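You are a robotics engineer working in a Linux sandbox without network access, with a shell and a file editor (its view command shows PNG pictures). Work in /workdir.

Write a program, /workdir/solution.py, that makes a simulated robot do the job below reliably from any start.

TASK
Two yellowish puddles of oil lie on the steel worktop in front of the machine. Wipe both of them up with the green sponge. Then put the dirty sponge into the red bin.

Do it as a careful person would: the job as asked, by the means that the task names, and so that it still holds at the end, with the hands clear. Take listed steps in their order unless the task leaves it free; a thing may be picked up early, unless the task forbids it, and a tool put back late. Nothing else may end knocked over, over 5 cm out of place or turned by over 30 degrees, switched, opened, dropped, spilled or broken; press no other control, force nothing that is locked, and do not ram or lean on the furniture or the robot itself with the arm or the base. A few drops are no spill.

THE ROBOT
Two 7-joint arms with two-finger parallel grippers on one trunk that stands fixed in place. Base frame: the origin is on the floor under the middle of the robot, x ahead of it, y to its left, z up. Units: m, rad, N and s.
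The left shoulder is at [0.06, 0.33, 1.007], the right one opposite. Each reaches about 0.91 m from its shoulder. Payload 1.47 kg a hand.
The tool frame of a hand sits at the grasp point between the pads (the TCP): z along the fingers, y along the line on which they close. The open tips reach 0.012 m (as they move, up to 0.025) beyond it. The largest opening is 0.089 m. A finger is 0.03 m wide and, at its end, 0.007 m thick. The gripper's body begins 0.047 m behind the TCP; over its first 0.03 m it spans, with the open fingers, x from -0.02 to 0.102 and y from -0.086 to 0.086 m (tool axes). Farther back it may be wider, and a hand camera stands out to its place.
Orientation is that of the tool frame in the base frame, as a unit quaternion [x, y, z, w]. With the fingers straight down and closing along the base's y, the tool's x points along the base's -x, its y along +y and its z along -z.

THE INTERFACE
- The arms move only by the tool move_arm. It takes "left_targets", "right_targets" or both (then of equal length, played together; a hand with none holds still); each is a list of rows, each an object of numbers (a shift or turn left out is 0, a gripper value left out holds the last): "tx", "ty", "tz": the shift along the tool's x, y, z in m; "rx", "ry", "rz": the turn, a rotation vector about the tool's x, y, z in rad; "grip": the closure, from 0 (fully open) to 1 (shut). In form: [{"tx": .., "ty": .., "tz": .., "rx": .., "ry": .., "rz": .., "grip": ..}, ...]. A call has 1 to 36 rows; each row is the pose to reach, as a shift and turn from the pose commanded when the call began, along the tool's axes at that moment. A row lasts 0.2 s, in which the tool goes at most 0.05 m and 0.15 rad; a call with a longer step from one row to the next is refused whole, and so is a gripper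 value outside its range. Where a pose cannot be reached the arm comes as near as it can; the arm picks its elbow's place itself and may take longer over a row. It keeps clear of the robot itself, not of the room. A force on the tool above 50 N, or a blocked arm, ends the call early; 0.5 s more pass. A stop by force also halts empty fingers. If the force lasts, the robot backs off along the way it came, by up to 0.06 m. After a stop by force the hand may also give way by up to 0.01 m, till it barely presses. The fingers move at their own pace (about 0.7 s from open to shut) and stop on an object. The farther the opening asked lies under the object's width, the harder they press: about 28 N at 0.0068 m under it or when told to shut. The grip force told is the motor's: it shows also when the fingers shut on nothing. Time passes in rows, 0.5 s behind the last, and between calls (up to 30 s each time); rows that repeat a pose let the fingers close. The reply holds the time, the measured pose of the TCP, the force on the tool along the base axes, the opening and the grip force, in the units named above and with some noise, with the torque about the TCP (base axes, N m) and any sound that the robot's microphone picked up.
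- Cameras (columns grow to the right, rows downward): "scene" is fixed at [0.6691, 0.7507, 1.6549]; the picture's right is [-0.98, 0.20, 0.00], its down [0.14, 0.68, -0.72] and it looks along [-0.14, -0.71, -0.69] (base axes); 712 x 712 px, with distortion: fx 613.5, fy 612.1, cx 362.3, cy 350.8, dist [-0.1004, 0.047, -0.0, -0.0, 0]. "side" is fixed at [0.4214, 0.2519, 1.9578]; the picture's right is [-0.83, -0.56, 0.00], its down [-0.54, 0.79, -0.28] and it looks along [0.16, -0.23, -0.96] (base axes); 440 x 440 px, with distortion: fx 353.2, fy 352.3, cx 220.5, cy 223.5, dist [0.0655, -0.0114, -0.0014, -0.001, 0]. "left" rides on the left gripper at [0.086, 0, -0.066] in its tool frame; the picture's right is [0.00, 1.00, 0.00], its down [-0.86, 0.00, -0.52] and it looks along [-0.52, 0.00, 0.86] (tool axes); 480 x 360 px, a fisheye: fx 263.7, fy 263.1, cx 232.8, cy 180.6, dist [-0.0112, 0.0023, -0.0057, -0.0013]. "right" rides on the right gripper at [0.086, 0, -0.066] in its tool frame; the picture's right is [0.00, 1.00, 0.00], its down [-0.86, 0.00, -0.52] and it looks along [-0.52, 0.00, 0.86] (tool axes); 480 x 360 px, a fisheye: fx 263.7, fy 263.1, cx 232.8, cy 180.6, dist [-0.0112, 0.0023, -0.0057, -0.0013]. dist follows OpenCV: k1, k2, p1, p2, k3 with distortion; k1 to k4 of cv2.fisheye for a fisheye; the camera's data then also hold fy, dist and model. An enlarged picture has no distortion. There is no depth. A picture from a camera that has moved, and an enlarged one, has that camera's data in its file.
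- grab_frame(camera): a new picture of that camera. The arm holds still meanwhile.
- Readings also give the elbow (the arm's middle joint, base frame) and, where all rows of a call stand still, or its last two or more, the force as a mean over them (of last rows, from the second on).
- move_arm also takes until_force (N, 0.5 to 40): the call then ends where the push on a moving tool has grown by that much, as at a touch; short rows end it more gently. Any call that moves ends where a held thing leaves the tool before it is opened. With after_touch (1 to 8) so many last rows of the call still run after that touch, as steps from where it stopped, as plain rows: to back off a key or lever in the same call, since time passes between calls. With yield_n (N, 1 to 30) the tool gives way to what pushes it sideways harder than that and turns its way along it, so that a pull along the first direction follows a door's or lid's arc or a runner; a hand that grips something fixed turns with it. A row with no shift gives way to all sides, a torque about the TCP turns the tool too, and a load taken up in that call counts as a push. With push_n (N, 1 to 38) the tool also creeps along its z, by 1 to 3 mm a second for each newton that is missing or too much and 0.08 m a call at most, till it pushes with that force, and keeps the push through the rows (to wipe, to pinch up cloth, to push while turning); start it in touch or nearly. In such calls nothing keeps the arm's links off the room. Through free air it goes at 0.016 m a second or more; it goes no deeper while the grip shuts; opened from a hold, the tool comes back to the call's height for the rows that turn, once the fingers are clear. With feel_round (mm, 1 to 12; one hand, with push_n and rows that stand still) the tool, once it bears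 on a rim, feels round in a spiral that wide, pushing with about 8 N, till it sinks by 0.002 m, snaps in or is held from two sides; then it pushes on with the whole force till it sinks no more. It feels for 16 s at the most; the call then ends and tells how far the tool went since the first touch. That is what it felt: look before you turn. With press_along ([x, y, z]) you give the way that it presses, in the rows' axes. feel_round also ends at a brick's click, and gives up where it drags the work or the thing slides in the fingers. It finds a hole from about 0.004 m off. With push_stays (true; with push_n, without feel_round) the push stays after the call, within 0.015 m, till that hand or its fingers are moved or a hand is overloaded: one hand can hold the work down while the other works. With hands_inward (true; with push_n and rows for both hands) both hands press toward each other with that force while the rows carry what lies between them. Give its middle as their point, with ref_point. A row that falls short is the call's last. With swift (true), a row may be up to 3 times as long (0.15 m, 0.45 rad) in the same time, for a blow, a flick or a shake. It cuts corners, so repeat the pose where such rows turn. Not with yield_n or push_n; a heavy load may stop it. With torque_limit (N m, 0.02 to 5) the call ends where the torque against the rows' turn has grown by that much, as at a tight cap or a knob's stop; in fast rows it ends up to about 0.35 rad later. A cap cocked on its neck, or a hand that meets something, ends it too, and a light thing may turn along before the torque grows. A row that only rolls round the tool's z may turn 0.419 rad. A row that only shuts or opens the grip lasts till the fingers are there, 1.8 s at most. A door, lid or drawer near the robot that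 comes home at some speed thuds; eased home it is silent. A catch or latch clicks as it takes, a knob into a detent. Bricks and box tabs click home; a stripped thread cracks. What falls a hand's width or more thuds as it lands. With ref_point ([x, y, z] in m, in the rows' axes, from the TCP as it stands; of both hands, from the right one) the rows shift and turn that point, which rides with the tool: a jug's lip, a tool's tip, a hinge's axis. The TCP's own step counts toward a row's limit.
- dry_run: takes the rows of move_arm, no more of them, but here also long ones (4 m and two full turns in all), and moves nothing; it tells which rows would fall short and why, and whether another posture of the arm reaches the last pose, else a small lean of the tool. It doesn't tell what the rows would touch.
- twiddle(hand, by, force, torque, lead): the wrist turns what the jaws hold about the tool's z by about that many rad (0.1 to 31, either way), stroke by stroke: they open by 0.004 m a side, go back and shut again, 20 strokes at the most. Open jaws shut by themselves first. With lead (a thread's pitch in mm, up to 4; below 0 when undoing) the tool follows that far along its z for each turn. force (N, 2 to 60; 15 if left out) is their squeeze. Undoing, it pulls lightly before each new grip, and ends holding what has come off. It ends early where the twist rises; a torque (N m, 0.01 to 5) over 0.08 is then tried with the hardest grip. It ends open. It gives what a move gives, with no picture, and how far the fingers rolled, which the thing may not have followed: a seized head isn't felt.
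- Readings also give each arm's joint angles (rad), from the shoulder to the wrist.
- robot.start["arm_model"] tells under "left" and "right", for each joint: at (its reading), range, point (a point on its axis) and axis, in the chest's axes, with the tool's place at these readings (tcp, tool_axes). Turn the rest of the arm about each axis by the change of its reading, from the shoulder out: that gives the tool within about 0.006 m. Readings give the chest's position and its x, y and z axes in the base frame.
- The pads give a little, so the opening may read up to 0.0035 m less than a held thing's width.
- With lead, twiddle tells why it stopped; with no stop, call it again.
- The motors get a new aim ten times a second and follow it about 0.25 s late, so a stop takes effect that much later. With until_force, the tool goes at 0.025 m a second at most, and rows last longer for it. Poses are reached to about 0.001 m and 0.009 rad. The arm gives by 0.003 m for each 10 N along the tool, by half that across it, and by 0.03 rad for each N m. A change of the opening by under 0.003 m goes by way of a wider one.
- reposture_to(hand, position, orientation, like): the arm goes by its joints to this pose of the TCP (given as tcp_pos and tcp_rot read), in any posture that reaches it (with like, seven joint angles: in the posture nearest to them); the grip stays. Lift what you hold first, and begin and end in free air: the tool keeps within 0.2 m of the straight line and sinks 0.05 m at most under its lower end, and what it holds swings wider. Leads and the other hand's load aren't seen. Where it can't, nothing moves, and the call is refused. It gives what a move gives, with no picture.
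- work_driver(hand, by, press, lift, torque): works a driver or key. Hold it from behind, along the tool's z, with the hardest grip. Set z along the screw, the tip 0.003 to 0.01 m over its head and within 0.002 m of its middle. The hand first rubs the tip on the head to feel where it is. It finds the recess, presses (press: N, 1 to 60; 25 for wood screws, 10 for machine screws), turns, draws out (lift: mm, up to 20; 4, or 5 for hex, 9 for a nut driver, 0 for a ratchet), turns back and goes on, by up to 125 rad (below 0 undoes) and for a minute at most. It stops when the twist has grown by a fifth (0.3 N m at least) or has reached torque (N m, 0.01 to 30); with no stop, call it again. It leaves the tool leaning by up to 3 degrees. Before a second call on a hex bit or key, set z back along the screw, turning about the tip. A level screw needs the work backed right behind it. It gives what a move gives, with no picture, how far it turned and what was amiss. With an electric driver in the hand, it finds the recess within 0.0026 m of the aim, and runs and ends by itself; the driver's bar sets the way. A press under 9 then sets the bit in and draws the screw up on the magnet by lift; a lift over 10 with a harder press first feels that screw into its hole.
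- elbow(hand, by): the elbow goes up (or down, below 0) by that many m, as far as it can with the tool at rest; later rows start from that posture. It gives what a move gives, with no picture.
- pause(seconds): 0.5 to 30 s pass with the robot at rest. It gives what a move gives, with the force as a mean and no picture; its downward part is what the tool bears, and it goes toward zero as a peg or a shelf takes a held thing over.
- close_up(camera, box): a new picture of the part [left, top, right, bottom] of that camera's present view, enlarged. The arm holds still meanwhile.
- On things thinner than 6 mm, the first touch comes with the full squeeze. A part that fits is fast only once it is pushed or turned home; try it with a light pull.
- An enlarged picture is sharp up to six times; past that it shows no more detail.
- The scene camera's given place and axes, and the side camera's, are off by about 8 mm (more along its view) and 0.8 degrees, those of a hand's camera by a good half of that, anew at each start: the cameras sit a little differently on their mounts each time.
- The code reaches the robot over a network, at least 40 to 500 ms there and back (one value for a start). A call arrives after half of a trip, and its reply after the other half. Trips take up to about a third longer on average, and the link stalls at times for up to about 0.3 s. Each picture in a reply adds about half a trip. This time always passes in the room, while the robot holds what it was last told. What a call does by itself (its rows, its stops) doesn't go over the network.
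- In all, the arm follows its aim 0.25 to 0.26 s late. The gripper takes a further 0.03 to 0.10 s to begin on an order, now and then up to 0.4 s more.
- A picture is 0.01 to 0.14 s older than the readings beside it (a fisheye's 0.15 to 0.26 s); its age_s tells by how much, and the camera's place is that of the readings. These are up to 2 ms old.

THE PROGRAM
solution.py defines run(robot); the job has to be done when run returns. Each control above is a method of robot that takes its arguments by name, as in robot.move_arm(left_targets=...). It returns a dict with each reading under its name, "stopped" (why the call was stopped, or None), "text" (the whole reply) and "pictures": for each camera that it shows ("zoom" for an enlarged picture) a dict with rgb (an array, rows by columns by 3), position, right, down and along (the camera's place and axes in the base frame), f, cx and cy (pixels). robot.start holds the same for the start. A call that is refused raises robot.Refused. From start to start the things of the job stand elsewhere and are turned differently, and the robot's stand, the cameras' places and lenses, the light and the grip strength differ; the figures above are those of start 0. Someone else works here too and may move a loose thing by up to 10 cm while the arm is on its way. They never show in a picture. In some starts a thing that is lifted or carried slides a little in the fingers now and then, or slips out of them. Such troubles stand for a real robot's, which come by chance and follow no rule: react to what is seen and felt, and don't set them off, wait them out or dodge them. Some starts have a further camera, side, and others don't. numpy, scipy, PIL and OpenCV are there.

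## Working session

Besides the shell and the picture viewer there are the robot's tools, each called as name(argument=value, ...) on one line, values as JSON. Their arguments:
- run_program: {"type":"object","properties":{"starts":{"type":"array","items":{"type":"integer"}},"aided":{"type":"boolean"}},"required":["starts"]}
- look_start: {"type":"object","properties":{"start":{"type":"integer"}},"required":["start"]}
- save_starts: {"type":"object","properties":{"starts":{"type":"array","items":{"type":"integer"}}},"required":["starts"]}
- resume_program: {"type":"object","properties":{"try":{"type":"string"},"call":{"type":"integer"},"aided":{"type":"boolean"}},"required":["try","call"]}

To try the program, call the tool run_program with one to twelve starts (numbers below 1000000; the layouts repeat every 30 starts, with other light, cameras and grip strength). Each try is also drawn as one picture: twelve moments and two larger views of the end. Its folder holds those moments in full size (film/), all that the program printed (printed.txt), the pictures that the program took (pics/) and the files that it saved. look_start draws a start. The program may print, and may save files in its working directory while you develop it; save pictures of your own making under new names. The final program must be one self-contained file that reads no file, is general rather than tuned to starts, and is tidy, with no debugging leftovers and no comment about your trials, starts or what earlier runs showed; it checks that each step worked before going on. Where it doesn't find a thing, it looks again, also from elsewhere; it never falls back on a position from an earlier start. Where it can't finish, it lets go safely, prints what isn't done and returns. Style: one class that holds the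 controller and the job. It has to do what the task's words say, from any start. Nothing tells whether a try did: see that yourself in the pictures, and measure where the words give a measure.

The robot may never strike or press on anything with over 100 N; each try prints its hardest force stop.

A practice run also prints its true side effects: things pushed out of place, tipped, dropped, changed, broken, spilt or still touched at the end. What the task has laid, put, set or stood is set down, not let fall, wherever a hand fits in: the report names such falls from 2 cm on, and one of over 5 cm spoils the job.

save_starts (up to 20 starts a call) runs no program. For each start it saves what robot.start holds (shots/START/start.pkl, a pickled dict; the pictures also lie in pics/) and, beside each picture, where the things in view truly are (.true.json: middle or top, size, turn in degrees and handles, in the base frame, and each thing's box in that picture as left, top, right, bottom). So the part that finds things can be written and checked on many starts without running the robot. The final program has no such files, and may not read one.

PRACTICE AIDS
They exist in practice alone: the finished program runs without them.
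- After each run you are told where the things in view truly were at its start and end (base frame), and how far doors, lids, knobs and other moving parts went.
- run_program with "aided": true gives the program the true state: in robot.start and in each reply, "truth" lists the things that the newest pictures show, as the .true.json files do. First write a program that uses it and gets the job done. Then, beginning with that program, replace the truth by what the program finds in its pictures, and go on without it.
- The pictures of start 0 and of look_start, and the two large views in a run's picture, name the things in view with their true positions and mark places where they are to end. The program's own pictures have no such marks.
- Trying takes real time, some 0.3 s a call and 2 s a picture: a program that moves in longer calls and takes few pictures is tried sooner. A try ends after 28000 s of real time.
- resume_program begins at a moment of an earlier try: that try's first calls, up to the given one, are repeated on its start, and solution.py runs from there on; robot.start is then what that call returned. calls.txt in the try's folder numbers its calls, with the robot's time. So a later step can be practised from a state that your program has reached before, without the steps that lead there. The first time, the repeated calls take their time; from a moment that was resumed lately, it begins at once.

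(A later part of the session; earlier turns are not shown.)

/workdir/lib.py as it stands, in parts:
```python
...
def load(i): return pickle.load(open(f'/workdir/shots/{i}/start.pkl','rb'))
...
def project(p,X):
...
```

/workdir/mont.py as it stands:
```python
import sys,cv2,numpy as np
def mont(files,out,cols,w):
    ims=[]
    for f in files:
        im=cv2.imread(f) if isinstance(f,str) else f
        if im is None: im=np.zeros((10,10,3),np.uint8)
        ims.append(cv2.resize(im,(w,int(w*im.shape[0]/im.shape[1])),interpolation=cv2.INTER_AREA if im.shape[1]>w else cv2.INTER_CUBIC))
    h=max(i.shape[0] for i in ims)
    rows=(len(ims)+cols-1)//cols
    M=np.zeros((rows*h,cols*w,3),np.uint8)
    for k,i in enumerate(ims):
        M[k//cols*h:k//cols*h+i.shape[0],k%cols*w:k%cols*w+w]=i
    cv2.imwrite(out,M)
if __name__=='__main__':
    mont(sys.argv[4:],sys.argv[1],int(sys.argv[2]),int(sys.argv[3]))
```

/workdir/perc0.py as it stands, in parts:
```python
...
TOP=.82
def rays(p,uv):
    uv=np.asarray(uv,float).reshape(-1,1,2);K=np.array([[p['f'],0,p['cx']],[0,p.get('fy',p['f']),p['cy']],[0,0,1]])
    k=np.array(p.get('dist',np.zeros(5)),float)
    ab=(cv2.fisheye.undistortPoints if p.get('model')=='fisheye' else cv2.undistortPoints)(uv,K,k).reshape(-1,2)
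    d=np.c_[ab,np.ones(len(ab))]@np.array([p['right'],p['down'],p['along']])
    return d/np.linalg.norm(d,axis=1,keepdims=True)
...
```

View /workdir/m1.png

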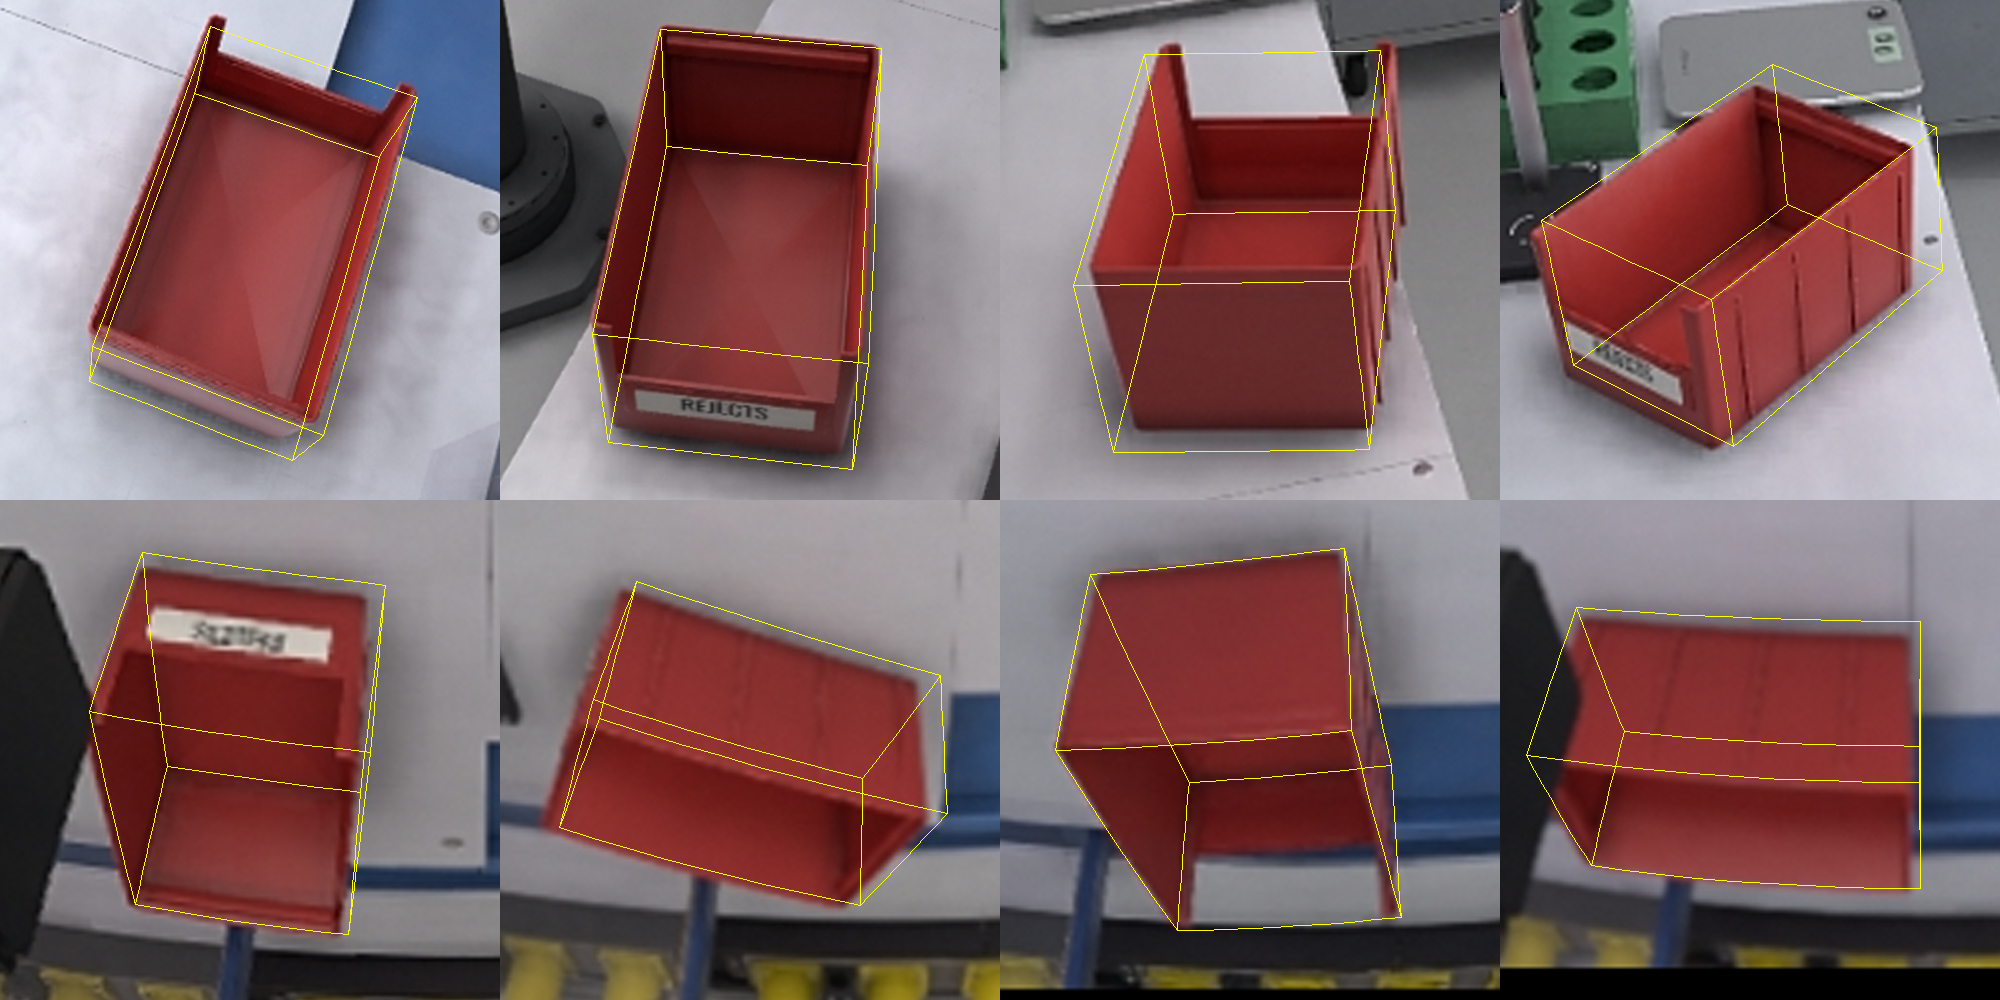

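```bash
cd /workdir; cat > oil0.py <<'E'
from perc0 import *
def tri(obs):
    A=0;b=0
    for p,uv in obs:
        d=rays(p,[uv])[0];M=np.eye(3)-np.outer(d,d);A=A+M;b=b+M@p['position']
    return np.linalg.solve(A,b).round(3)
P=load(0)['pictures']
print('press knob',tri([(P['scene'],(171,127)),(P['side'],(260,14))]),'plate',tri([(P['scene'],(198,250)),(P['side'],(252,86))]))
print('post foot',tri([(P['scene'],(147,634)),(P['side'],(94,266))]))
RES=.002
def find_oil(p,dbg=None):
    xs=np.arange(.35,1.0,RES);ys=np.arange(-.6,.6,RES)
    G=np.stack(np.broadcast_arrays(xs[:,None],ys[None,:],TOP),-1);uv=project(p,G).astype(np.float32)
    im=cv2.remap(cv2.GaussianBlur(p['rgb'],(0,0),.8),uv[...,0],uv[...,1],cv2.INTER_LINEAR)
    L=np.log(im.astype(np.float32)+8)
    bg=np.log(cv2.medianBlur(im,75).astype(np.float32)+8)
    D=cv2.GaussianBlur(L-bg,(0,0),.8);yel=(D[...,0]+D[...,1])/2-D[...,2];red=D[...,0]-D[...,1]
    steel=(np.ptp(bg,axis=2)<.2)&(bg.min(2)>np.log(100))
    m=(yel>.05)&steel&(D[...,1]>-.5)
    n,lab,st,ce=cv2.connectedComponentsWithStats(cv2.morphologyEx(m.astype(np.uint8),cv2.MORPH_CLOSE,np.ones((5,5))))
    out=[]
    for k in range(1,n):
        if st[k,4]<12: continue
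        b=(lab==k).astype(np.uint8);ring=(cv2.dilate(b,np.ones((15,15)))>cv2.dilate(b,np.ones((7,7))))
        plain=((np.abs(yel)<.04)&(np.abs(red)<.04)&(np.abs(D[...,1])<.25))[ring].mean()
        s=b>0
        out.append((G[s][:,:2].mean(0).round(3),st[k,4],round(float(np.median(yel[s])),2),round(float(np.median(red[s])),2),round(float(np.median(D[...,1][s])),2),round(plain,2)))
    return out,im,m
if __name__=='__main__':
  for i in range(20):
    for c,p in load(i)['pictures'].items():
        o,im,m=find_oil(p)
        print(i,c,' | '.join('%.3f %.3f a%d y%.2f r%.2f g%.2f p%.2f'%(*x[0],*x[1:]) for x in o if x[-1]>.5))
E
python3 oil0.py
```

```text
press knob [ 0.82  -0.543  1.118] plate [ 0.818 -0.548  0.8  ]
post foot [0.923 0.33  0.685]
0 scene 0.597 0.018 a934 y0.16 r-0.01 g-0.17 p1.00 | 0.645 -0.452 a123 y0.09 r0.17 g-0.24 p0.58 | 0.651 -0.276 a72 y0.08 r0.18 g-0.33 p0.74 | 0.687 0.116 a867 y0.16 r-0.01 g-0.16 p1.00 | 0.788 0.471 a51 y0.11 r0.04 g0.28 p0.60 | 0.820 0.112 a27 y0.06 r0.04 g-0.02 p0.72 | 0.818 0.389 a14 y0.05 r0.00 g0.01 p0.58 | 0.931 -0.390 a147 y0.13 r0.19 g-0.18 p0.51
0 right 0.595 0.393 a1431 y0.11 r-0.32 g-0.44 p0.71 | 0.585 -0.004 a974 y0.15 r-0.01 g-0.15 p1.00 | 0.653 -0.297 a139 y0.10 r0.19 g-0.33 p0.59 | 0.676 0.097 a884 y0.15 r-0.01 g-0.17 p1.00 | 0.799 0.564 a67 y0.08 r0.02 g0.35 p0.51
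0 left 0.407 0.575 a568 y0.06 r0.01 g0.04 p0.67 | 0.400 0.352 a169 y0.07 r0.01 g0.03 p0.56 | 0.502 -0.403 a92 y0.10 r0.05 g0.25 p0.68 | 0.479 0.387 a272 y0.06 r0.05 g0.32 p0.53 | 0.567 0.375 a423 y0.11 r-0.26 g-0.45 p0.62 | 0.576 -0.002 a944 y0.15 r-0.01 g-0.15 p1.00 | 0.612 0.423 a138 y0.10 r-0.27 g-0.46 p0.53 | 0.642 -0.296 a158 y0.09 r0.19 g-0.32 p0.68 | 0.666 0.098 a874 y0.15 r-0.01 g-0.17 p1.00 | 0.764 -0.000 a164 y0.10 r0.04 g0.21 p0.53 | 0.762 0.427 a150 y0.10 r0.04 g0.28 p0.51
0 side 0.591 -0.006 a959 y0.14 r-0.01 g-0.16 p1.00 | 0.655 -0.334 a289 y0.11 r0.20 g-0.33 p0.65 | 0.682 0.094 a901 y0.13 r-0.01 g-0.12 p1.00 | 0.810 0.567 a280 y0.08 r-0.01 g0.29 p0.61 | 0.933 -0.319 a283 y0.12 r0.20 g-0.12 p0.54
1 scene 0.624 0.017 a993 y0.16 r-0.01 g-0.17 p1.00 | 0.717 0.118 a924 y0.15 r-0.01 g-0.16 p1.00 | 0.745 -0.086 a94 y0.10 r0.19 g-0.25 p0.65
1 right 0.638 -0.003 a976 y0.17 r-0.01 g-0.16 p1.00 | 0.730 0.092 a732 y0.16 r-0.01 g-0.16 p0.72 | 0.807 0.359 a635 y0.12 r-0.20 g-0.23 p0.55
1 left 0.450 0.329 a61 y0.06 r0.01 g0.02 p0.55 | 0.476 0.567 a249 y0.06 r0.01 g0.03 p0.55 | 0.564 -0.491 a76 y0.07 r0.03 g0.21 p0.51 | 0.633 -0.003 a954 y0.15 r-0.01 g-0.15 p1.00 | 0.725 0.098 a884 y0.15 r-0.01 g-0.16 p1.00 | 0.773 -0.348 a125 y0.10 r0.19 g-0.29 p0.66 | 0.795 0.334 a640 y0.15 r-0.25 g-0.28 p0.55 | 0.843 0.251 a22 y0.06 r0.06 g0.24 p0.52
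1 side 0.640 0.003 a941 y0.14 r-0.01 g-0.16 p1.00 | 0.730 0.105 a876 y0.14 r-0.01 g-0.14 p1.00 | 0.785 0.360 a117 y0.08 r-0.20 g-0.37 p0.60
2 scene 0.633 0.012 a951 y0.16 r-0.01 g-0.16 p1.00 | 0.725 0.111 a882 y0.16 r-0.01 g-0.16 p1.00 | 0.743 -0.497 a370 y0.15 r0.29 g-0.31 p0.55 | 0.836 0.394 a66 y0.09 r0.04 g0.23 p0.59 | 0.860 0.263 a20 y0.06 r0.04 g-0.10 p0.62 | 0.976 -0.220 a34 y0.09 r0.18 g-0.32 p0.64
2 right 0.455 0.349 a21 y0.05 r0.01 g0.05 p0.66 | 0.630 -0.007 a1005 y0.17 r-0.01 g-0.17 p1.00 | 0.658 0.346 a1140 y0.12 r-0.33 g-0.41 p0.62 | 0.722 0.094 a923 y0.16 r-0.01 g-0.17 p0.97 | 0.839 0.279 a65 y0.07 r0.03 g0.31 p0.59 | 0.830 -0.170 a65 y0.09 r0.14 g-0.30 p0.51
2 left 0.554 -0.528 a13 y0.06 r0.03 g0.18 p0.64 | 0.622 -0.002 a956 y0.16 r-0.01 g-0.16 p1.00 | 0.622 0.322 a317 y0.13 r-0.31 g-0.39 p0.67 | 0.714 0.098 a884 y0.15 r-0.01 g-0.17 p1.00 | 0.747 -0.342 a145 y0.10 r0.18 g-0.30 p0.60 | 0.733 0.336 a16 y0.06 r-0.17 g-0.47 p0.53
2 side 0.620 0.003 a955 y0.12 r-0.01 g-0.12 p1.00 | 0.710 0.104 a875 y0.14 r-0.01 g-0.13 p1.00 | 0.823 0.447 a103 y0.09 r0.04 g0.19 p0.61 | 0.844 0.063 a20 y0.06 r0.03 g-0.03 p0.59 | 0.977 -0.232 a139 y0.12 r0.21 g-0.27 p0.54
3 scene 0.694 0.078 a999 y0.16 r-0.01 g-0.16 p1.00 | 0.742 -0.212 a76 y0.10 r0.20 g-0.29 p0.54 | 0.780 -0.046 a102 y0.09 r0.17 g-0.31 p0.59 | 0.786 0.181 a928 y0.16 r-0.01 g-0.16 p1.00 | 0.804 0.557 a1365 y0.12 r-0.36 g-0.41 p0.58
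3 right 0.684 0.042 a970 y0.17 r-0.01 g-0.16 p1.00 | 0.775 0.128 a489 y0.16 r-0.01 g-0.16 p0.60 | 0.834 -0.589 a73 y0.07 r-0.34 g-0.20 p0.53 | 0.886 0.331 a41 y0.07 r0.03 g0.30 p0.53
3 left 0.682 0.048 a1004 y0.16 r-0.01 g-0.16 p1.00 | 0.761 -0.275 a405 y0.12 r0.23 g-0.38 p0.52 | 0.774 0.150 a929 y0.16 r-0.01 g-0.16 p1.00 | 0.814 0.462 a847 y0.11 r-0.23 g-0.28 p0.53 | 0.978 -0.102 a623 y0.07 r0.02 g0.35 p0.66
3 side 0.685 0.040 a966 y0.13 r-0.01 g-0.10 p1.00 | 0.747 -0.326 a141 y0.09 r0.17 g-0.25 p0.57 | 0.766 -0.167 a305 y0.08 r0.17 g-0.29 p0.60 | 0.775 0.142 a892 y0.13 r-0.01 g-0.12 p1.00 | 0.755 0.512 a13 y0.06 r-0.17 g-0.45 p0.54 | 0.771 0.433 a13 y0.07 r-0.14 g-0.41 p0.59
4 scene 0.581 -0.319 a147 y0.10 r0.20 g-0.28 p0.57 | 0.619 0.043 a973 y0.16 r-0.01 g-0.16 p1.00 | 0.709 0.145 a896 y0.15 r-0.01 g-0.16 p1.00
4 right 0.453 -0.301 a213 y0.06 r0.01 g-0.01 p0.54 | 0.557 -0.577 a459 y0.12 r0.02 g0.28 p0.60 | 0.632 0.053 a1004 y0.17 r-0.01 g-0.17 p1.00 | 0.649 -0.431 a26 y0.07 r0.12 g-0.24 p0.78 | 0.720 0.143 a502 y0.13 r-0.01 g-0.18 p0.70 | 0.787 0.408 a847 y0.11 r-0.26 g-0.33 p0.61 | 0.798 -0.211 a107 y0.09 r0.18 g-0.27 p0.71 | 0.939 -0.233 a410 y0.11 r0.22 g-0.26 p0.60
4 left 0.625 0.042 a983 y0.14 r-0.01 g-0.17 p1.00 | 0.716 0.144 a898 y0.14 r-0.01 g-0.18 p1.00 | 0.789 0.417 a259 y0.09 r-0.17 g-0.18 p0.54 | 0.828 0.149 a93 y0.08 r0.04 g0.24 p0.62
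4 side 0.609 -0.372 a636 y0.10 r0.20 g-0.19 p0.53 | 0.636 0.046 a942 y0.12 r-0.01 g-0.11 p1.00 | 0.726 0.146 a864 y0.13 r-0.01 g-0.13 p1.00
5 scene 0.634 -0.056 a965 y0.15 r-0.01 g-0.17 p1.00 | 0.725 -0.323 a269 y0.11 r0.21 g-0.35 p0.60 | 0.724 0.046 a890 y0.15 r-0.01 g-0.16 p1.00 | 0.753 -0.167 a108 y0.09 r0.17 g-0.23 p0.52 | 0.739 0.243 a30 y0.08 r-0.19 g-0.39 p0.55 | 0.937 -0.413 a50 y0.06 r0.12 g-0.23 p0.55
5 right 0.450 -0.368 a68 y0.06 r-0.00 g-0.01 p0.57 | 0.564 0.395 a13 y0.08 r0.03 g0.23 p0.58 | 0.587 0.421 a12 y0.08 r0.03 g0.23 p0.84 | 0.628 -0.051 a943 y0.18 r-0.01 g-0.18 p1.00 | 0.711 0.057 a531 y0.16 r-0.01 g-0.17 p0.67 | 0.758 0.273 a764 y0.14 r-0.31 g-0.39 p0.58
5 left 0.457 0.426 a340 y0.06 r0.01 g-0.01 p0.56 | 0.546 -0.009 a142 y0.17 r0.11 g0.58 p0.57 | 0.640 -0.049 a724 y0.14 r-0.01 g-0.15 p0.70 | 0.728 0.046 a904 y0.14 r-0.01 g-0.19 p1.00 | 0.765 0.220 a92 y0.07 r-0.17 g-0.16 p0.90 | 0.834 0.147 a105 y0.08 r0.06 g0.26 p0.65
5 side 0.620 -0.050 a932 y0.12 r-0.01 g-0.09 p1.00 | 0.647 0.595 a60 y0.12 r0.20 g-0.36 p0.65 | 0.711 0.052 a856 y0.12 r-0.01 g-0.12 p1.00 | 0.724 -0.376 a206 y0.09 r0.16 g-0.24 p0.56 | 0.760 -0.238 a264 y0.09 r0.18 g-0.27 p0.57
6 scene 0.477 -0.256 a122 y0.11 r0.21 g-0.19 p0.51 | 0.612 -0.235 a106 y0.10 r0.21 g-0.22 p0.55 | 0.595 0.458 a25 y0.06 r-0.18 g-0.46 p0.51 | 0.626 -0.043 a981 y0.17 r-0.01 g-0.17 p1.00 | 0.717 0.058 a901 y0.16 r-0.01 g-0.17 p1.00
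6 right 0.625 -0.057 a928 y0.16 r-0.01 g-0.17 p1.00 | 0.653 -0.347 a94 y0.09 r0.18 g-0.31 p0.97 | 0.719 0.016 a187 y0.09 r-0.01 g-0.12 p0.58 | 0.794 -0.394 a136 y0.11 r0.20 g-0.24 p0.63
6 left 0.457 0.294 a329 y0.07 r0.00 g-0.00 p0.53 | 0.634 -0.050 a961 y0.16 r-0.01 g-0.16 p1.00 | 0.661 -0.358 a139 y0.09 r0.18 g-0.33 p0.73 | 0.727 0.051 a905 y0.15 r-0.01 g-0.17 p1.00 | 0.827 0.326 a87 y0.07 r0.03 g0.28 p0.52
6 side 0.516 -0.372 a217 y0.11 r0.22 g-0.20 p0.55 | 0.584 0.341 a368 y0.10 r-0.33 g-0.45 p0.55 | 0.636 -0.043 a944 y0.13 r-0.01 g-0.13 p1.00 | 0.727 0.058 a878 y0.14 r-0.01 g-0.15 p1.00 | 0.846 0.474 a51 y0.11 r0.04 g0.32 p0.67
7 scene 0.586 0.050 a946 y0.16 r-0.01 g-0.16 p1.00 | 0.652 -0.248 a484 y0.09 r0.17 g-0.21 p0.53 | 0.677 0.150 a863 y0.15 r-0.01 g-0.16 p1.00 | 0.765 0.506 a20 y0.11 r0.04 g0.25 p0.64 | 0.851 -0.140 a22 y0.07 r0.13 g-0.39 p0.63 | 0.900 -0.190 a45 y0.09 r0.17 g-0.33 p0.57
7 right 0.413 -0.139 a32 y0.05 r0.00 g-0.01 p0.60 | 0.582 0.057 a960 y0.15 r-0.01 g-0.15 p1.00 | 0.673 0.158 a885 y0.15 r-0.01 g-0.16 p1.00 | 0.787 0.164 a77 y0.09 r0.04 g0.20 p0.51 | 0.882 -0.595 a33 y0.07 r-0.28 g-0.31 p0.70
7 left 0.522 -0.509 a26 y0.07 r0.03 g0.29 p0.81 | 0.575 0.051 a943 y0.15 r-0.01 g-0.14 p1.00 | 0.665 0.151 a885 y0.15 r-0.01 g-0.15 p1.00
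7 side 0.587 0.050 a926 y0.11 r-0.01 g-0.13 p1.00 | 0.655 -0.233 a160 y0.10 r0.17 g-0.26 p0.61 | 0.677 0.151 a867 y0.14 r-0.01 g-0.14 p1.00 | 0.679 -0.109 a164 y0.10 r0.18 g-0.28 p0.60 | 0.737 -0.581 a113 y0.06 r-0.30 g-0.11 p0.52 | 0.810 0.182 a41 y0.06 r0.02 g-0.03 p0.54 | 0.878 -0.290 a161 y0.11 r0.19 g-0.24 p0.57 | 0.963 -0.117 a1219 y0.06 r0.03 g0.13 p0.61
8 scene 0.629 -0.004 a966 y0.16 r-0.01 g-0.16 p1.00 | 0.674 0.366 a40 y0.07 r-0.16 g-0.43 p0.54 | 0.713 -0.152 a298 y0.09 r0.19 g-0.16 p0.51 | 0.720 0.097 a888 y0.16 r-0.01 g-0.16 p1.00 | 0.854 0.268 a29 y0.07 r0.04 g-0.04 p0.52
8 right 0.564 0.538 a18 y0.09 r0.02 g0.19 p0.74 | 0.625 0.000 a999 y0.17 r-0.01 g-0.17 p1.00 | 0.692 0.381 a63 y0.06 r-0.16 g-0.44 p0.52 | 0.720 0.077 a235 y0.12 r-0.01 g-0.13 p0.59 | 0.733 -0.261 a122 y0.10 r0.19 g-0.32 p0.66 | 0.743 0.359 a14 y0.06 r-0.16 g-0.44 p0.54 | 0.915 -0.321 a117 y0.09 r0.17 g-0.20 p0.72
8 left 0.552 -0.432 a75 y0.10 r0.05 g0.17 p0.69 | 0.625 -0.007 a980 y0.16 r-0.01 g-0.15 p1.00 | 0.656 0.306 a800 y0.11 r-0.29 g-0.40 p0.55 | 0.716 0.094 a895 y0.16 r-0.01 g-0.16 p1.00 | 0.731 -0.281 a107 y0.10 r0.18 g-0.30 p0.83
8 side 0.613 0.009 a968 y0.14 r-0.00 g-0.09 p1.00 | 0.685 -0.138 a242 y0.09 r0.18 g-0.31 p0.57 | 0.701 -0.286 a126 y0.10 r0.17 g-0.24 p0.58 | 0.705 0.109 a889 y0.13 r-0.01 g-0.11 p1.00 | 0.834 0.306 a153 y0.08 r0.04 g-0.07 p0.58 | 0.918 -0.260 a109 y0.10 r0.19 g-0.27 p0.55
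9 scene 0.568 0.325 a2744 y0.07 r0.01 g0.36 p0.80 | 0.647 -0.003 a887 y0.13 r-0.01 g-0.17 p1.00 | 0.638 0.469 a14 y0.05 r0.00 g0.05 p0.88 | 0.655 0.384 a152 y0.05 r0.03 g0.04 p0.92 | 0.688 0.322 a28 y0.05 r0.01 g0.05 p0.91 | 0.738 0.099 a762 y0.11 r-0.01 g-0.17 p1.00 | 0.733 -0.457 a148 y0.10 r0.20 g-0.20 p0.52 | 0.965 -0.228 a57 y0.09 r0.17 g-0.35 p0.59
9 right 0.443 -0.316 a46 y0.06 r0.00 g0.03 p0.54 | 0.625 -0.001 a930 y0.15 r-0.01 g-0.16 p1.00 | 0.715 0.098 a849 y0.14 r-0.01 g-0.17 p0.93 | 0.747 -0.191 a146 y0.10 r0.19 g-0.31 p0.57 | 0.803 0.257 a12 y0.06 r0.02 g0.38 p0.77 | 0.826 0.088 a25 y0.07 r0.03 g0.16 p0.51 | 0.836 0.556 a61 y0.07 r0.01 g0.34 p0.53
9 left 0.630 -0.005 a959 y0.15 r-0.01 g-0.16 p1.00 | 0.722 0.097 a886 y0.14 r-0.01 g-0.17 p1.00 | 0.728 -0.325 a150 y0.09 r0.17 g-0.28 p0.79
9 side 0.548 -0.369 a262 y0.06 r-0.00 g0.06 p0.92 | 0.635 -0.000 a719 y0.07 r-0.01 g-0.10 p1.00 | 0.726 -0.331 a152 y0.09 r0.18 g-0.25 p0.60 | 0.727 0.102 a732 y0.10 r-0.01 g-0.14 p1.00 | 0.748 -0.200 a166 y0.10 r0.19 g-0.28 p0.53
10 scene 0.574 0.006 a1000 y0.15 r-0.01 g-0.17 p1.00 | 0.583 -0.317 a100 y0.10 r0.19 g-0.37 p0.55 | 0.665 0.109 a912 y0.16 r-0.01 g-0.17 p1.00 | 0.727 -0.524 a43 y0.09 r0.03 g0.39 p0.60 | 0.963 -0.139 a52 y0.09 r0.03 g0.30 p0.63 | 0.989 -0.348 a74 y0.07 r0.02 g0.41 p0.67
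10 right 0.408 -0.145 a31 y0.05 r0.00 g-0.01 p0.61 | 0.526 0.534 a12 y0.08 r0.02 g0.25 p0.78 | 0.582 -0.001 a993 y0.16 r-0.01 g-0.17 p1.00 | 0.582 0.412 a24 y0.06 r-0.19 g-0.45 p0.53 | 0.620 -0.327 a465 y0.15 r0.30 g-0.41 p0.53 | 0.673 0.100 a895 y0.15 r-0.01 g-0.17 p0.84 | 0.783 0.267 a58 y0.07 r0.03 g0.31 p0.66 | 0.795 0.557 a33 y0.07 r0.02 g0.31 p0.52
10 left 0.507 -0.474 a42 y0.07 r0.03 g0.19 p0.66 | 0.490 0.573 a18 y0.05 r-0.00 g0.30 p0.59 | 0.554 0.312 a443 y0.11 r-0.29 g-0.41 p0.61 | 0.578 -0.015 a976 y0.16 r-0.01 g-0.16 p1.00 | 0.585 -0.278 a157 y0.11 r0.22 g-0.28 p0.55 | 0.632 0.349 a18 y0.06 r-0.18 g-0.43 p0.53 | 0.629 0.291 a13 y0.06 r-0.18 g-0.43 p0.52 | 0.670 0.086 a899 y0.15 r-0.01 g-0.16 p1.00
10 side 0.602 0.005 a946 y0.12 r-0.01 g-0.12 p1.00 | 0.603 -0.236 a389 y0.11 r0.23 g-0.35 p0.61 | 0.650 -0.390 a161 y0.09 r0.16 g-0.25 p0.56 | 0.692 0.107 a885 y0.14 r-0.01 g-0.13 p1.00 | 0.787 0.457 a22 y0.10 r0.05 g0.32 p0.84 | 0.850 -0.329 a157 y0.11 r0.20 g-0.24 p0.53 | 0.902 -0.107 a26 y0.07 r-0.03 g0.29 p0.52
11 scene 0.611 -0.396 a100 y0.11 r0.24 g-0.32 p0.58 | 0.685 0.029 a1001 y0.16 r-0.01 g-0.16 p1.00 | 0.761 -0.273 a67 y0.08 r0.16 g-0.34 p0.58 | 0.777 0.131 a923 y0.16 r-0.01 g-0.16 p1.00 | 0.862 -0.367 a18 y0.08 r0.15 g-0.38 p0.67
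11 right 0.575 0.569 a62 y0.08 r0.02 g0.24 p0.52 | 0.642 -0.346 a55 y0.09 r0.14 g-0.26 p0.52 | 0.680 0.042 a972 y0.16 r-0.01 g-0.16 p1.00 | 0.733 0.440 a1756 y0.11 r-0.30 g-0.40 p0.76 | 0.781 -0.249 a139 y0.09 r0.18 g-0.31 p0.70 | 0.777 0.121 a265 y0.09 r-0.00 g-0.12 p0.57 | 0.876 0.363 a130 y0.08 r0.03 g0.27 p0.71 | 0.902 0.585 a24 y0.06 r0.04 g-0.06 p0.52
11 left 0.679 0.029 a997 y0.14 r-0.01 g-0.18 p1.00 | 0.771 0.130 a851 y0.13 r-0.01 g-0.18 p0.76 | 0.883 0.081 a121 y0.09 r0.04 g0.27 p0.65
11 side 0.689 0.042 a933 y0.12 r-0.01 g-0.11 p1.00 | 0.779 0.143 a863 y0.13 r-0.01 g-0.12 p1.00 | 0.776 -0.251 a113 y0.08 r0.15 g-0.26 p0.68 | 0.912 0.321 a14 y0.06 r0.00 g-0.01 p0.51
12 scene 0.472 -0.292 a275 y0.10 r0.19 g-0.23 p0.57 | 0.611 -0.180 a38 y0.08 r0.15 g-0.36 p0.58 | 0.625 -0.029 a960 y0.17 r-0.01 g-0.16 p1.00 | 0.676 -0.484 a218 y0.10 r0.18 g-0.31 p0.66 | 0.715 0.071 a879 y0.16 r-0.01 g-0.15 p1.00 | 0.792 -0.573 a28 y0.08 r0.01 g-0.02 p0.51 | 0.850 -0.433 a57 y0.08 r0.04 g0.26 p0.51 | 0.872 -0.166 a52 y0.10 r0.05 g0.19 p0.56
12 right 0.446 0.146 a25 y0.06 r0.01 g0.04 p0.52 | 0.545 0.510 a165 y0.07 r-0.00 g0.49 p0.59 | 0.675 -0.546 a337 y0.12 r0.23 g-0.28 p0.56 | 0.632 -0.053 a965 y0.16 r-0.01 g-0.16 p1.00 | 0.754 0.333 a2081 y0.11 r-0.28 g-0.36 p0.56 | 0.722 0.040 a673 y0.14 r-0.01 g-0.14 p0.66 | 0.804 -0.231 a224 y0.11 r0.20 g-0.22 p0.61
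12 left 0.552 -0.005 a188 y0.18 r0.10 g0.52 p0.64 | 0.647 -0.060 a635 y0.12 r-0.00 g-0.13 p0.80 | 0.693 0.592 a18 y0.08 r0.13 g-0.22 p0.51 | 0.735 0.034 a954 y0.14 r-0.01 g-0.19 p1.00 | 0.830 0.373 a160 y0.10 r0.04 g0.31 p0.51 | 0.841 0.152 a168 y0.09 r0.04 g0.24 p0.72
12 side 0.496 -0.264 a315 y0.11 r0.21 g-0.24 p0.60 | 0.622 -0.052 a927 y0.12 r-0.01 g-0.10 p1.00 | 0.688 -0.449 a233 y0.11 r0.21 g-0.30 p0.56 | 0.713 0.283 a54 y0.06 r-0.16 g-0.43 p0.54 | 0.712 0.048 a868 y0.13 r-0.01 g-0.13 p1.00 | 0.839 0.307 a182 y0.08 r0.02 g0.30 p0.52
13 scene 0.606 0.043 a962 y0.16 r-0.01 g-0.16 p1.00 | 0.609 -0.306 a149 y0.11 r0.20 g-0.26 p0.54 | 0.695 0.145 a884 y0.16 r-0.01 g-0.16 p1.00 | 0.768 -0.589 a134 y0.09 r-0.35 g-0.40 p0.69 | 0.795 0.477 a44 y0.12 r0.04 g0.31 p0.56 | 0.830 0.068 a21 y0.05 r0.01 g-0.02 p0.55 | 0.830 0.111 a12 y0.05 r0.04 g-0.06 p0.57 | 0.888 -0.278 a111 y0.11 r0.20 g-0.34 p0.62
13 right 0.509 -0.565 a135 y0.07 r0.02 g0.33 p0.53 | 0.586 0.362 a1482 y0.13 r-0.32 g-0.40 p0.53 | 0.585 0.045 a956 y0.16 r-0.01 g-0.16 p1.00 | 0.619 0.420 a85 y0.06 r-0.17 g-0.45 p0.55 | 0.597 -0.186 a113 y0.12 r0.22 g-0.40 p0.53 | 0.655 -0.075 a106 y0.10 r0.19 g-0.35 p0.72 | 0.674 0.147 a813 y0.15 r-0.01 g-0.17 p0.82 | 0.786 0.226 a66 y0.08 r0.03 g0.27 p0.53
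13 left 0.397 0.377 a95 y0.07 r0.01 g0.06 p0.59 | 0.498 -0.396 a69 y0.08 r0.04 g0.24 p0.68 | 0.564 0.351 a491 y0.14 r-0.26 g-0.43 p0.62 | 0.578 0.050 a939 y0.15 r-0.01 g-0.15 p1.00 | 0.590 -0.189 a128 y0.10 r0.19 g-0.32 p0.71 | 0.668 0.150 a866 y0.15 r-0.01 g-0.16 p1.00 | 0.685 -0.321 a99 y0.10 r0.19 g-0.21 p0.72
13 side 0.569 -0.246 a170 y0.09 r0.17 g-0.24 p0.55 | 0.574 0.036 a953 y0.12 r-0.01 g-0.10 p1.00 | 0.635 -0.103 a294 y0.10 r0.20 g-0.37 p0.59 | 0.666 0.138 a881 y0.13 r-0.01 g-0.12 p1.00 | 0.758 -0.355 a168 y0.10 r0.18 g-0.21 p0.55 | 0.729 -0.594 a60 y0.09 r-0.34 g-0.30 p0.55 | 0.788 0.402 a90 y0.07 r0.02 g0.19 p0.66 | 0.843 -0.227 a170 y0.10 r0.19 g-0.35 p0.66
14 scene 0.594 0.004 a926 y0.16 r-0.01 g-0.17 p1.00 | 0.683 0.102 a858 y0.16 r-0.01 g-0.16 p1.00 | 0.677 -0.246 a51 y0.08 r0.17 g-0.39 p0.52 | 0.691 0.349 a93 y0.09 r-0.21 g-0.41 p0.52 | 0.783 0.468 a55 y0.10 r0.03 g0.36 p0.56
14 right 0.496 0.522 a136 y0.08 r0.02 g0.43 p0.61 | 0.580 -0.002 a947 y0.17 r-0.01 g-0.16 p1.00 | 0.669 0.098 a878 y0.15 r-0.01 g-0.16 p0.89 | 0.687 -0.246 a126 y0.10 r0.18 g-0.31 p0.68 | 0.712 0.349 a1339 y0.13 r-0.31 g-0.42 p0.59 | 0.809 -0.260 a237 y0.11 r0.21 g-0.26 p0.64 | 0.779 0.044 a41 y0.07 r0.03 g0.19 p0.53 | 0.792 0.545 a33 y0.06 r0.01 g0.36 p0.51 | 0.948 -0.144 a118 y0.07 r0.04 g0.15 p0.51
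14 left 0.584 -0.002 a922 y0.15 r-0.01 g-0.14 p1.00 | 0.682 -0.253 a149 y0.10 r0.18 g-0.35 p0.55 | 0.674 0.098 a860 y0.15 r-0.01 g-0.15 p1.00 | 0.715 0.335 a1022 y0.11 r-0.29 g-0.38 p0.54 | 0.792 0.554 a20 y0.05 r0.01 g0.36 p0.51 | 0.948 -0.331 a25 y0.06 r0.02 g0.30 p0.78
14 side 0.571 0.006 a953 y0.12 r-0.01 g-0.11 p1.00 | 0.663 0.107 a890 y0.13 r-0.01 g-0.12 p1.00 | 0.687 0.308 a47 y0.07 r-0.16 g-0.44 p0.55 | 0.965 -0.586 a15 y0.07 r0.02 g0.27 p0.51
15 scene 0.503 -0.361 a31 y0.08 r0.15 g-0.26 p0.51 | 0.599 0.263 a18 y0.06 r-0.15 g-0.46 p0.51 | 0.624 -0.011 a970 y0.17 r-0.01 g-0.16 p1.00 | 0.667 -0.529 a177 y0.12 r0.22 g-0.21 p0.52 | 0.664 -0.180 a22 y0.07 r0.13 g-0.41 p0.51 | 0.716 0.089 a892 y0.16 r-0.01 g-0.17 p1.00 | 0.709 -0.374 a61 y0.10 r0.19 g-0.20 p0.58 | 0.704 -0.230 a40 y0.10 r0.19 g-0.33 p0.53 | 0.828 0.373 a68 y0.10 r0.05 g0.21 p0.64
15 right 0.447 -0.298 a12 y0.05 r-0.00 g0.03 p0.57 | 0.476 0.390 a73 y0.05 r0.01 g0.04 p0.56 | 0.635 -0.152 a162 y0.11 r0.19 g-0.23 p0.54 | 0.590 -0.444 a115 y0.14 r0.24 g-0.27 p0.51 | 0.632 -0.006 a951 y0.16 r-0.01 g-0.16 p1.00 | 0.723 0.093 a863 y0.15 r-0.01 g-0.17 p0.96 | 0.840 -0.223 a235 y0.11 r0.21 g-0.19 p0.60 | 0.832 0.256 a61 y0.07 r0.03 g0.34 p0.63 | 0.849 0.545 a54 y0.07 r0.01 g0.35 p0.52
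15 left 0.633 -0.005 a975 y0.15 r-0.01 g-0.16 p1.00 | 0.646 0.321 a71 y0.07 r-0.17 g-0.42 p0.56 | 0.724 0.096 a898 y0.16 r-0.01 g-0.17 p1.00 | 0.821 0.427 a178 y0.09 r0.04 g0.24 p0.57 | 0.824 -0.023 a164 y0.09 r0.05 g0.20 p0.55
15 side 0.495 -0.380 a190 y0.10 r0.20 g-0.20 p0.53 | 0.558 0.325 a357 y0.11 r-0.36 g-0.48 p0.60 | 0.627 -0.424 a139 y0.11 r0.20 g-0.24 p0.51 | 0.634 -0.002 a949 y0.13 r-0.01 g-0.11 p1.00 | 0.725 0.099 a877 y0.13 r-0.01 g-0.12 p1.00 | 0.819 0.468 a23 y0.08 r0.03 g0.28 p0.63 | 0.916 -0.150 a37 y0.09 r0.04 g0.29 p0.56
16 scene 0.403 -0.239 a74 y0.10 r0.19 g-0.24 p0.53 | 0.443 0.583 a44 y0.05 r0.02 g-0.34 p0.73 | 0.581 -0.255 a300 y0.10 r0.20 g-0.41 p0.64 | 0.569 0.082 a1034 y0.16 r-0.01 g-0.18 p1.00 | 0.661 0.188 a961 y0.16 r-0.01 g-0.18 p1.00 | 0.687 0.501 a1069 y0.11 r-0.31 g-0.38 p0.51 | 0.989 -0.259 a209 y0.10 r0.03 g0.36 p0.61
16 right 0.495 0.487 a194 y0.12 r0.04 g0.36 p0.72 | 0.574 0.045 a944 y0.17 r-0.01 g-0.17 p1.00 | 0.655 0.156 a449 y0.15 r-0.01 g-0.17 p0.63 | 0.725 0.425 a1820 y0.14 r-0.28 g-0.36 p0.59 | 0.769 0.245 a114 y0.09 r0.04 g0.33 p0.66 | 0.942 -0.406 a296 y0.08 r0.03 g0.26 p0.66 | 0.943 -0.098 a190 y0.09 r0.05 g0.19 p0.56
16 left 0.583 0.040 a1002 y0.15 r-0.01 g-0.18 p1.00 | 0.675 0.142 a915 y0.14 r-0.01 g-0.19 p1.00 | 0.725 0.438 a942 y0.13 r-0.30 g-0.38 p0.54 | 0.785 0.195 a95 y0.09 r0.04 g0.26 p0.70 | 0.959 -0.347 a431 y0.06 r0.02 g0.15 p0.89 | 0.969 -0.096 a468 y0.06 r0.04 g0.08 p0.67
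16 side 0.470 -0.384 a352 y0.09 r0.18 g-0.23 p0.54 | 0.579 0.046 a935 y0.11 r-0.01 g-0.10 p1.00 | 0.671 0.148 a855 y0.12 r-0.01 g-0.13 p1.00 | 0.961 -0.100 a66 y0.07 r0.04 g0.27 p0.54
17 scene 0.589 -0.086 a125 y0.10 r0.20 g-0.25 p0.53 | 0.564 0.362 a22 y0.06 r-0.17 g-0.43 p0.51 | 0.577 0.036 a921 y0.16 r-0.01 g-0.17 p1.00 | 0.665 0.138 a856 y0.16 r-0.01 g-0.17 p1.00 | 0.956 -0.095 a77 y0.09 r0.04 g0.19 p0.63
17 right 0.405 -0.284 a17 y0.05 r-0.00 g0.01 p0.61 | 0.519 -0.581 a274 y0.10 r0.02 g0.22 p0.57 | 0.508 0.535 a65 y0.11 r0.03 g0.34 p0.69 | 0.600 -0.459 a361 y0.14 r0.27 g-0.30 p0.59 | 0.579 0.041 a920 y0.16 r-0.01 g-0.17 p1.00 | 0.667 0.141 a840 y0.15 r-0.01 g-0.16 p0.83 | 0.719 -0.163 a212 y0.11 r0.22 g-0.22 p0.60 | 0.775 0.200 a44 y0.07 r0.03 g0.26 p0.52 | 0.946 -0.407 a176 y0.07 r0.03 g0.21 p0.63 | 0.946 -0.097 a129 y0.07 r0.04 g0.17 p0.53
17 left 0.579 0.044 a995 y0.15 r-0.01 g-0.16 p1.00 | 0.605 0.357 a13 y0.06 r-0.18 g-0.45 p0.51 | 0.629 0.319 a24 y0.06 r-0.17 g-0.46 p0.57 | 0.670 0.147 a908 y0.15 r-0.01 g-0.17 p1.00 | 0.766 0.432 a83 y0.07 r0.03 g0.25 p0.55 | 0.777 -0.024 a128 y0.07 r0.03 g0.28 p0.52
17 side 0.464 -0.205 a305 y0.13 r0.25 g-0.29 p0.57 | 0.507 -0.420 a208 y0.10 r0.21 g-0.18 p0.53 | 0.590 0.053 a955 y0.13 r-0.01 g-0.12 p1.00 | 0.662 -0.396 a274 y0.12 r0.23 g-0.31 p0.57 | 0.681 0.154 a887 y0.14 r-0.01 g-0.14 p1.00 | 0.787 0.257 a20 y0.09 r0.04 g0.27 p0.85
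18 scene 0.577 0.054 a980 y0.16 r-0.01 g-0.17 p1.00 | 0.589 0.347 a56 y0.07 r-0.17 g-0.40 p0.51 | 0.640 0.417 a31 y0.06 r-0.17 g-0.42 p0.54 | 0.668 0.157 a908 y0.15 r-0.01 g-0.16 p1.00 | 0.680 -0.074 a137 y0.11 r0.20 g-0.29 p0.69 | 0.904 -0.223 a79 y0.11 r0.21 g-0.33 p0.53 | 0.985 -0.426 a48 y0.06 r0.04 g-0.37 p0.63
18 right 0.412 -0.154 a772 y0.06 r0.01 g-0.08 p0.51 | 0.395 -0.087 a20 y0.05 r-0.00 g-0.02 p0.63 | 0.495 -0.576 a637 y0.09 r0.02 g0.40 p0.65 | 0.486 0.532 a173 y0.10 r0.03 g0.41 p0.59 | 0.571 0.046 a932 y0.16 r-0.01 g-0.16 p1.00 | 0.600 0.334 a398 y0.14 r-0.31 g-0.40 p0.59 | 0.666 0.394 a94 y0.06 r-0.17 g-0.45 p0.57 | 0.651 0.149 a487 y0.13 r-0.01 g-0.16 p0.71 | 0.730 -0.283 a61 y0.10 r0.18 g-0.33 p0.55 | 0.764 0.258 a86 y0.08 r0.04 g0.32 p0.67 | 0.793 0.588 a15 y0.07 r0.01 g-0.01 p0.52
18 left 0.352 0.311 a13 y0.05 r0.02 g0.10 p0.80 | 0.580 0.039 a997 y0.15 r-0.01 g-0.18 p0.82 | 0.616 0.306 a316 y0.13 r-0.29 g-0.41 p0.56 | 0.672 0.141 a924 y0.14 r-0.01 g-0.19 p1.00 | 0.784 0.145 a116 y0.10 r0.05 g0.25 p0.68 | 0.968 -0.096 a765 y0.10 r0.05 g0.27 p0.52
18 side 0.584 0.044 a959 y0.12 r-0.01 g-0.13 p1.00 | 0.676 0.145 a885 y0.13 r-0.01 g-0.13 p1.00 | 0.701 -0.116 a339 y0.09 r0.15 g-0.28 p0.57 | 0.739 -0.587 a164 y0.07 r-0.32 g-0.32 p0.61 | 0.808 0.447 a16 y0.05 r0.01 g-0.00 p0.51
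19 scene 0.546 -0.369 a69 y0.13 r0.25 g-0.47 p0.57 | 0.562 -0.025 a696 y0.14 r-0.01 g-0.14 p0.58 | 0.657 0.068 a925 y0.15 r-0.01 g-0.16 p1.00 | 0.758 -0.496 a19 y0.09 r0.02 g0.24 p0.56 | 0.783 0.518 a453 y0.08 r0.01 g0.20 p0.55 | 0.961 -0.306 a72 y0.11 r0.06 g0.27 p0.77 | 0.950 -0.179 a103 y0.09 r0.04 g0.26 p0.61
19 right 0.396 -0.313 a13 y0.05 r-0.00 g0.02 p0.57 | 0.581 0.305 a1082 y0.12 r-0.32 g-0.47 p0.61 | 0.574 -0.057 a963 y0.17 r-0.01 g-0.15 p1.00 | 0.607 -0.160 a29 y0.09 r0.21 g-0.39 p0.60 | 0.662 0.043 a872 y0.16 r-0.01 g-0.18 p1.00 | 0.772 0.241 a39 y0.08 r0.03 g0.30 p0.55 | 0.772 0.062 a39 y0.07 r0.03 g0.20 p0.51 | 0.887 -0.281 a261 y0.11 r0.21 g-0.22 p0.52 | 0.949 -0.394 a169 y0.07 r0.03 g0.24 p0.54
19 left 0.559 0.304 a356 y0.11 r-0.26 g-0.36 p0.62 | 0.575 -0.054 a974 y0.16 r-0.01 g-0.15 p1.00 | 0.603 -0.163 a47 y0.08 r0.18 g-0.36 p0.66 | 0.666 0.048 a898 y0.15 r-0.01 g-0.16 p1.00 | 0.650 0.306 a24 y0.06 r-0.17 g-0.44 p0.52
19 side 0.572 -0.056 a960 y0.13 r-0.01 g-0.11 p1.00 | 0.664 0.045 a884 y0.13 r-0.01 g-0.10 p1.00 | 0.932 -0.476 a17 y0.11 r0.05 g0.37 p0.76 | 0.970 -0.425 a32 y0.09 r0.04 g0.20 p0.52
```

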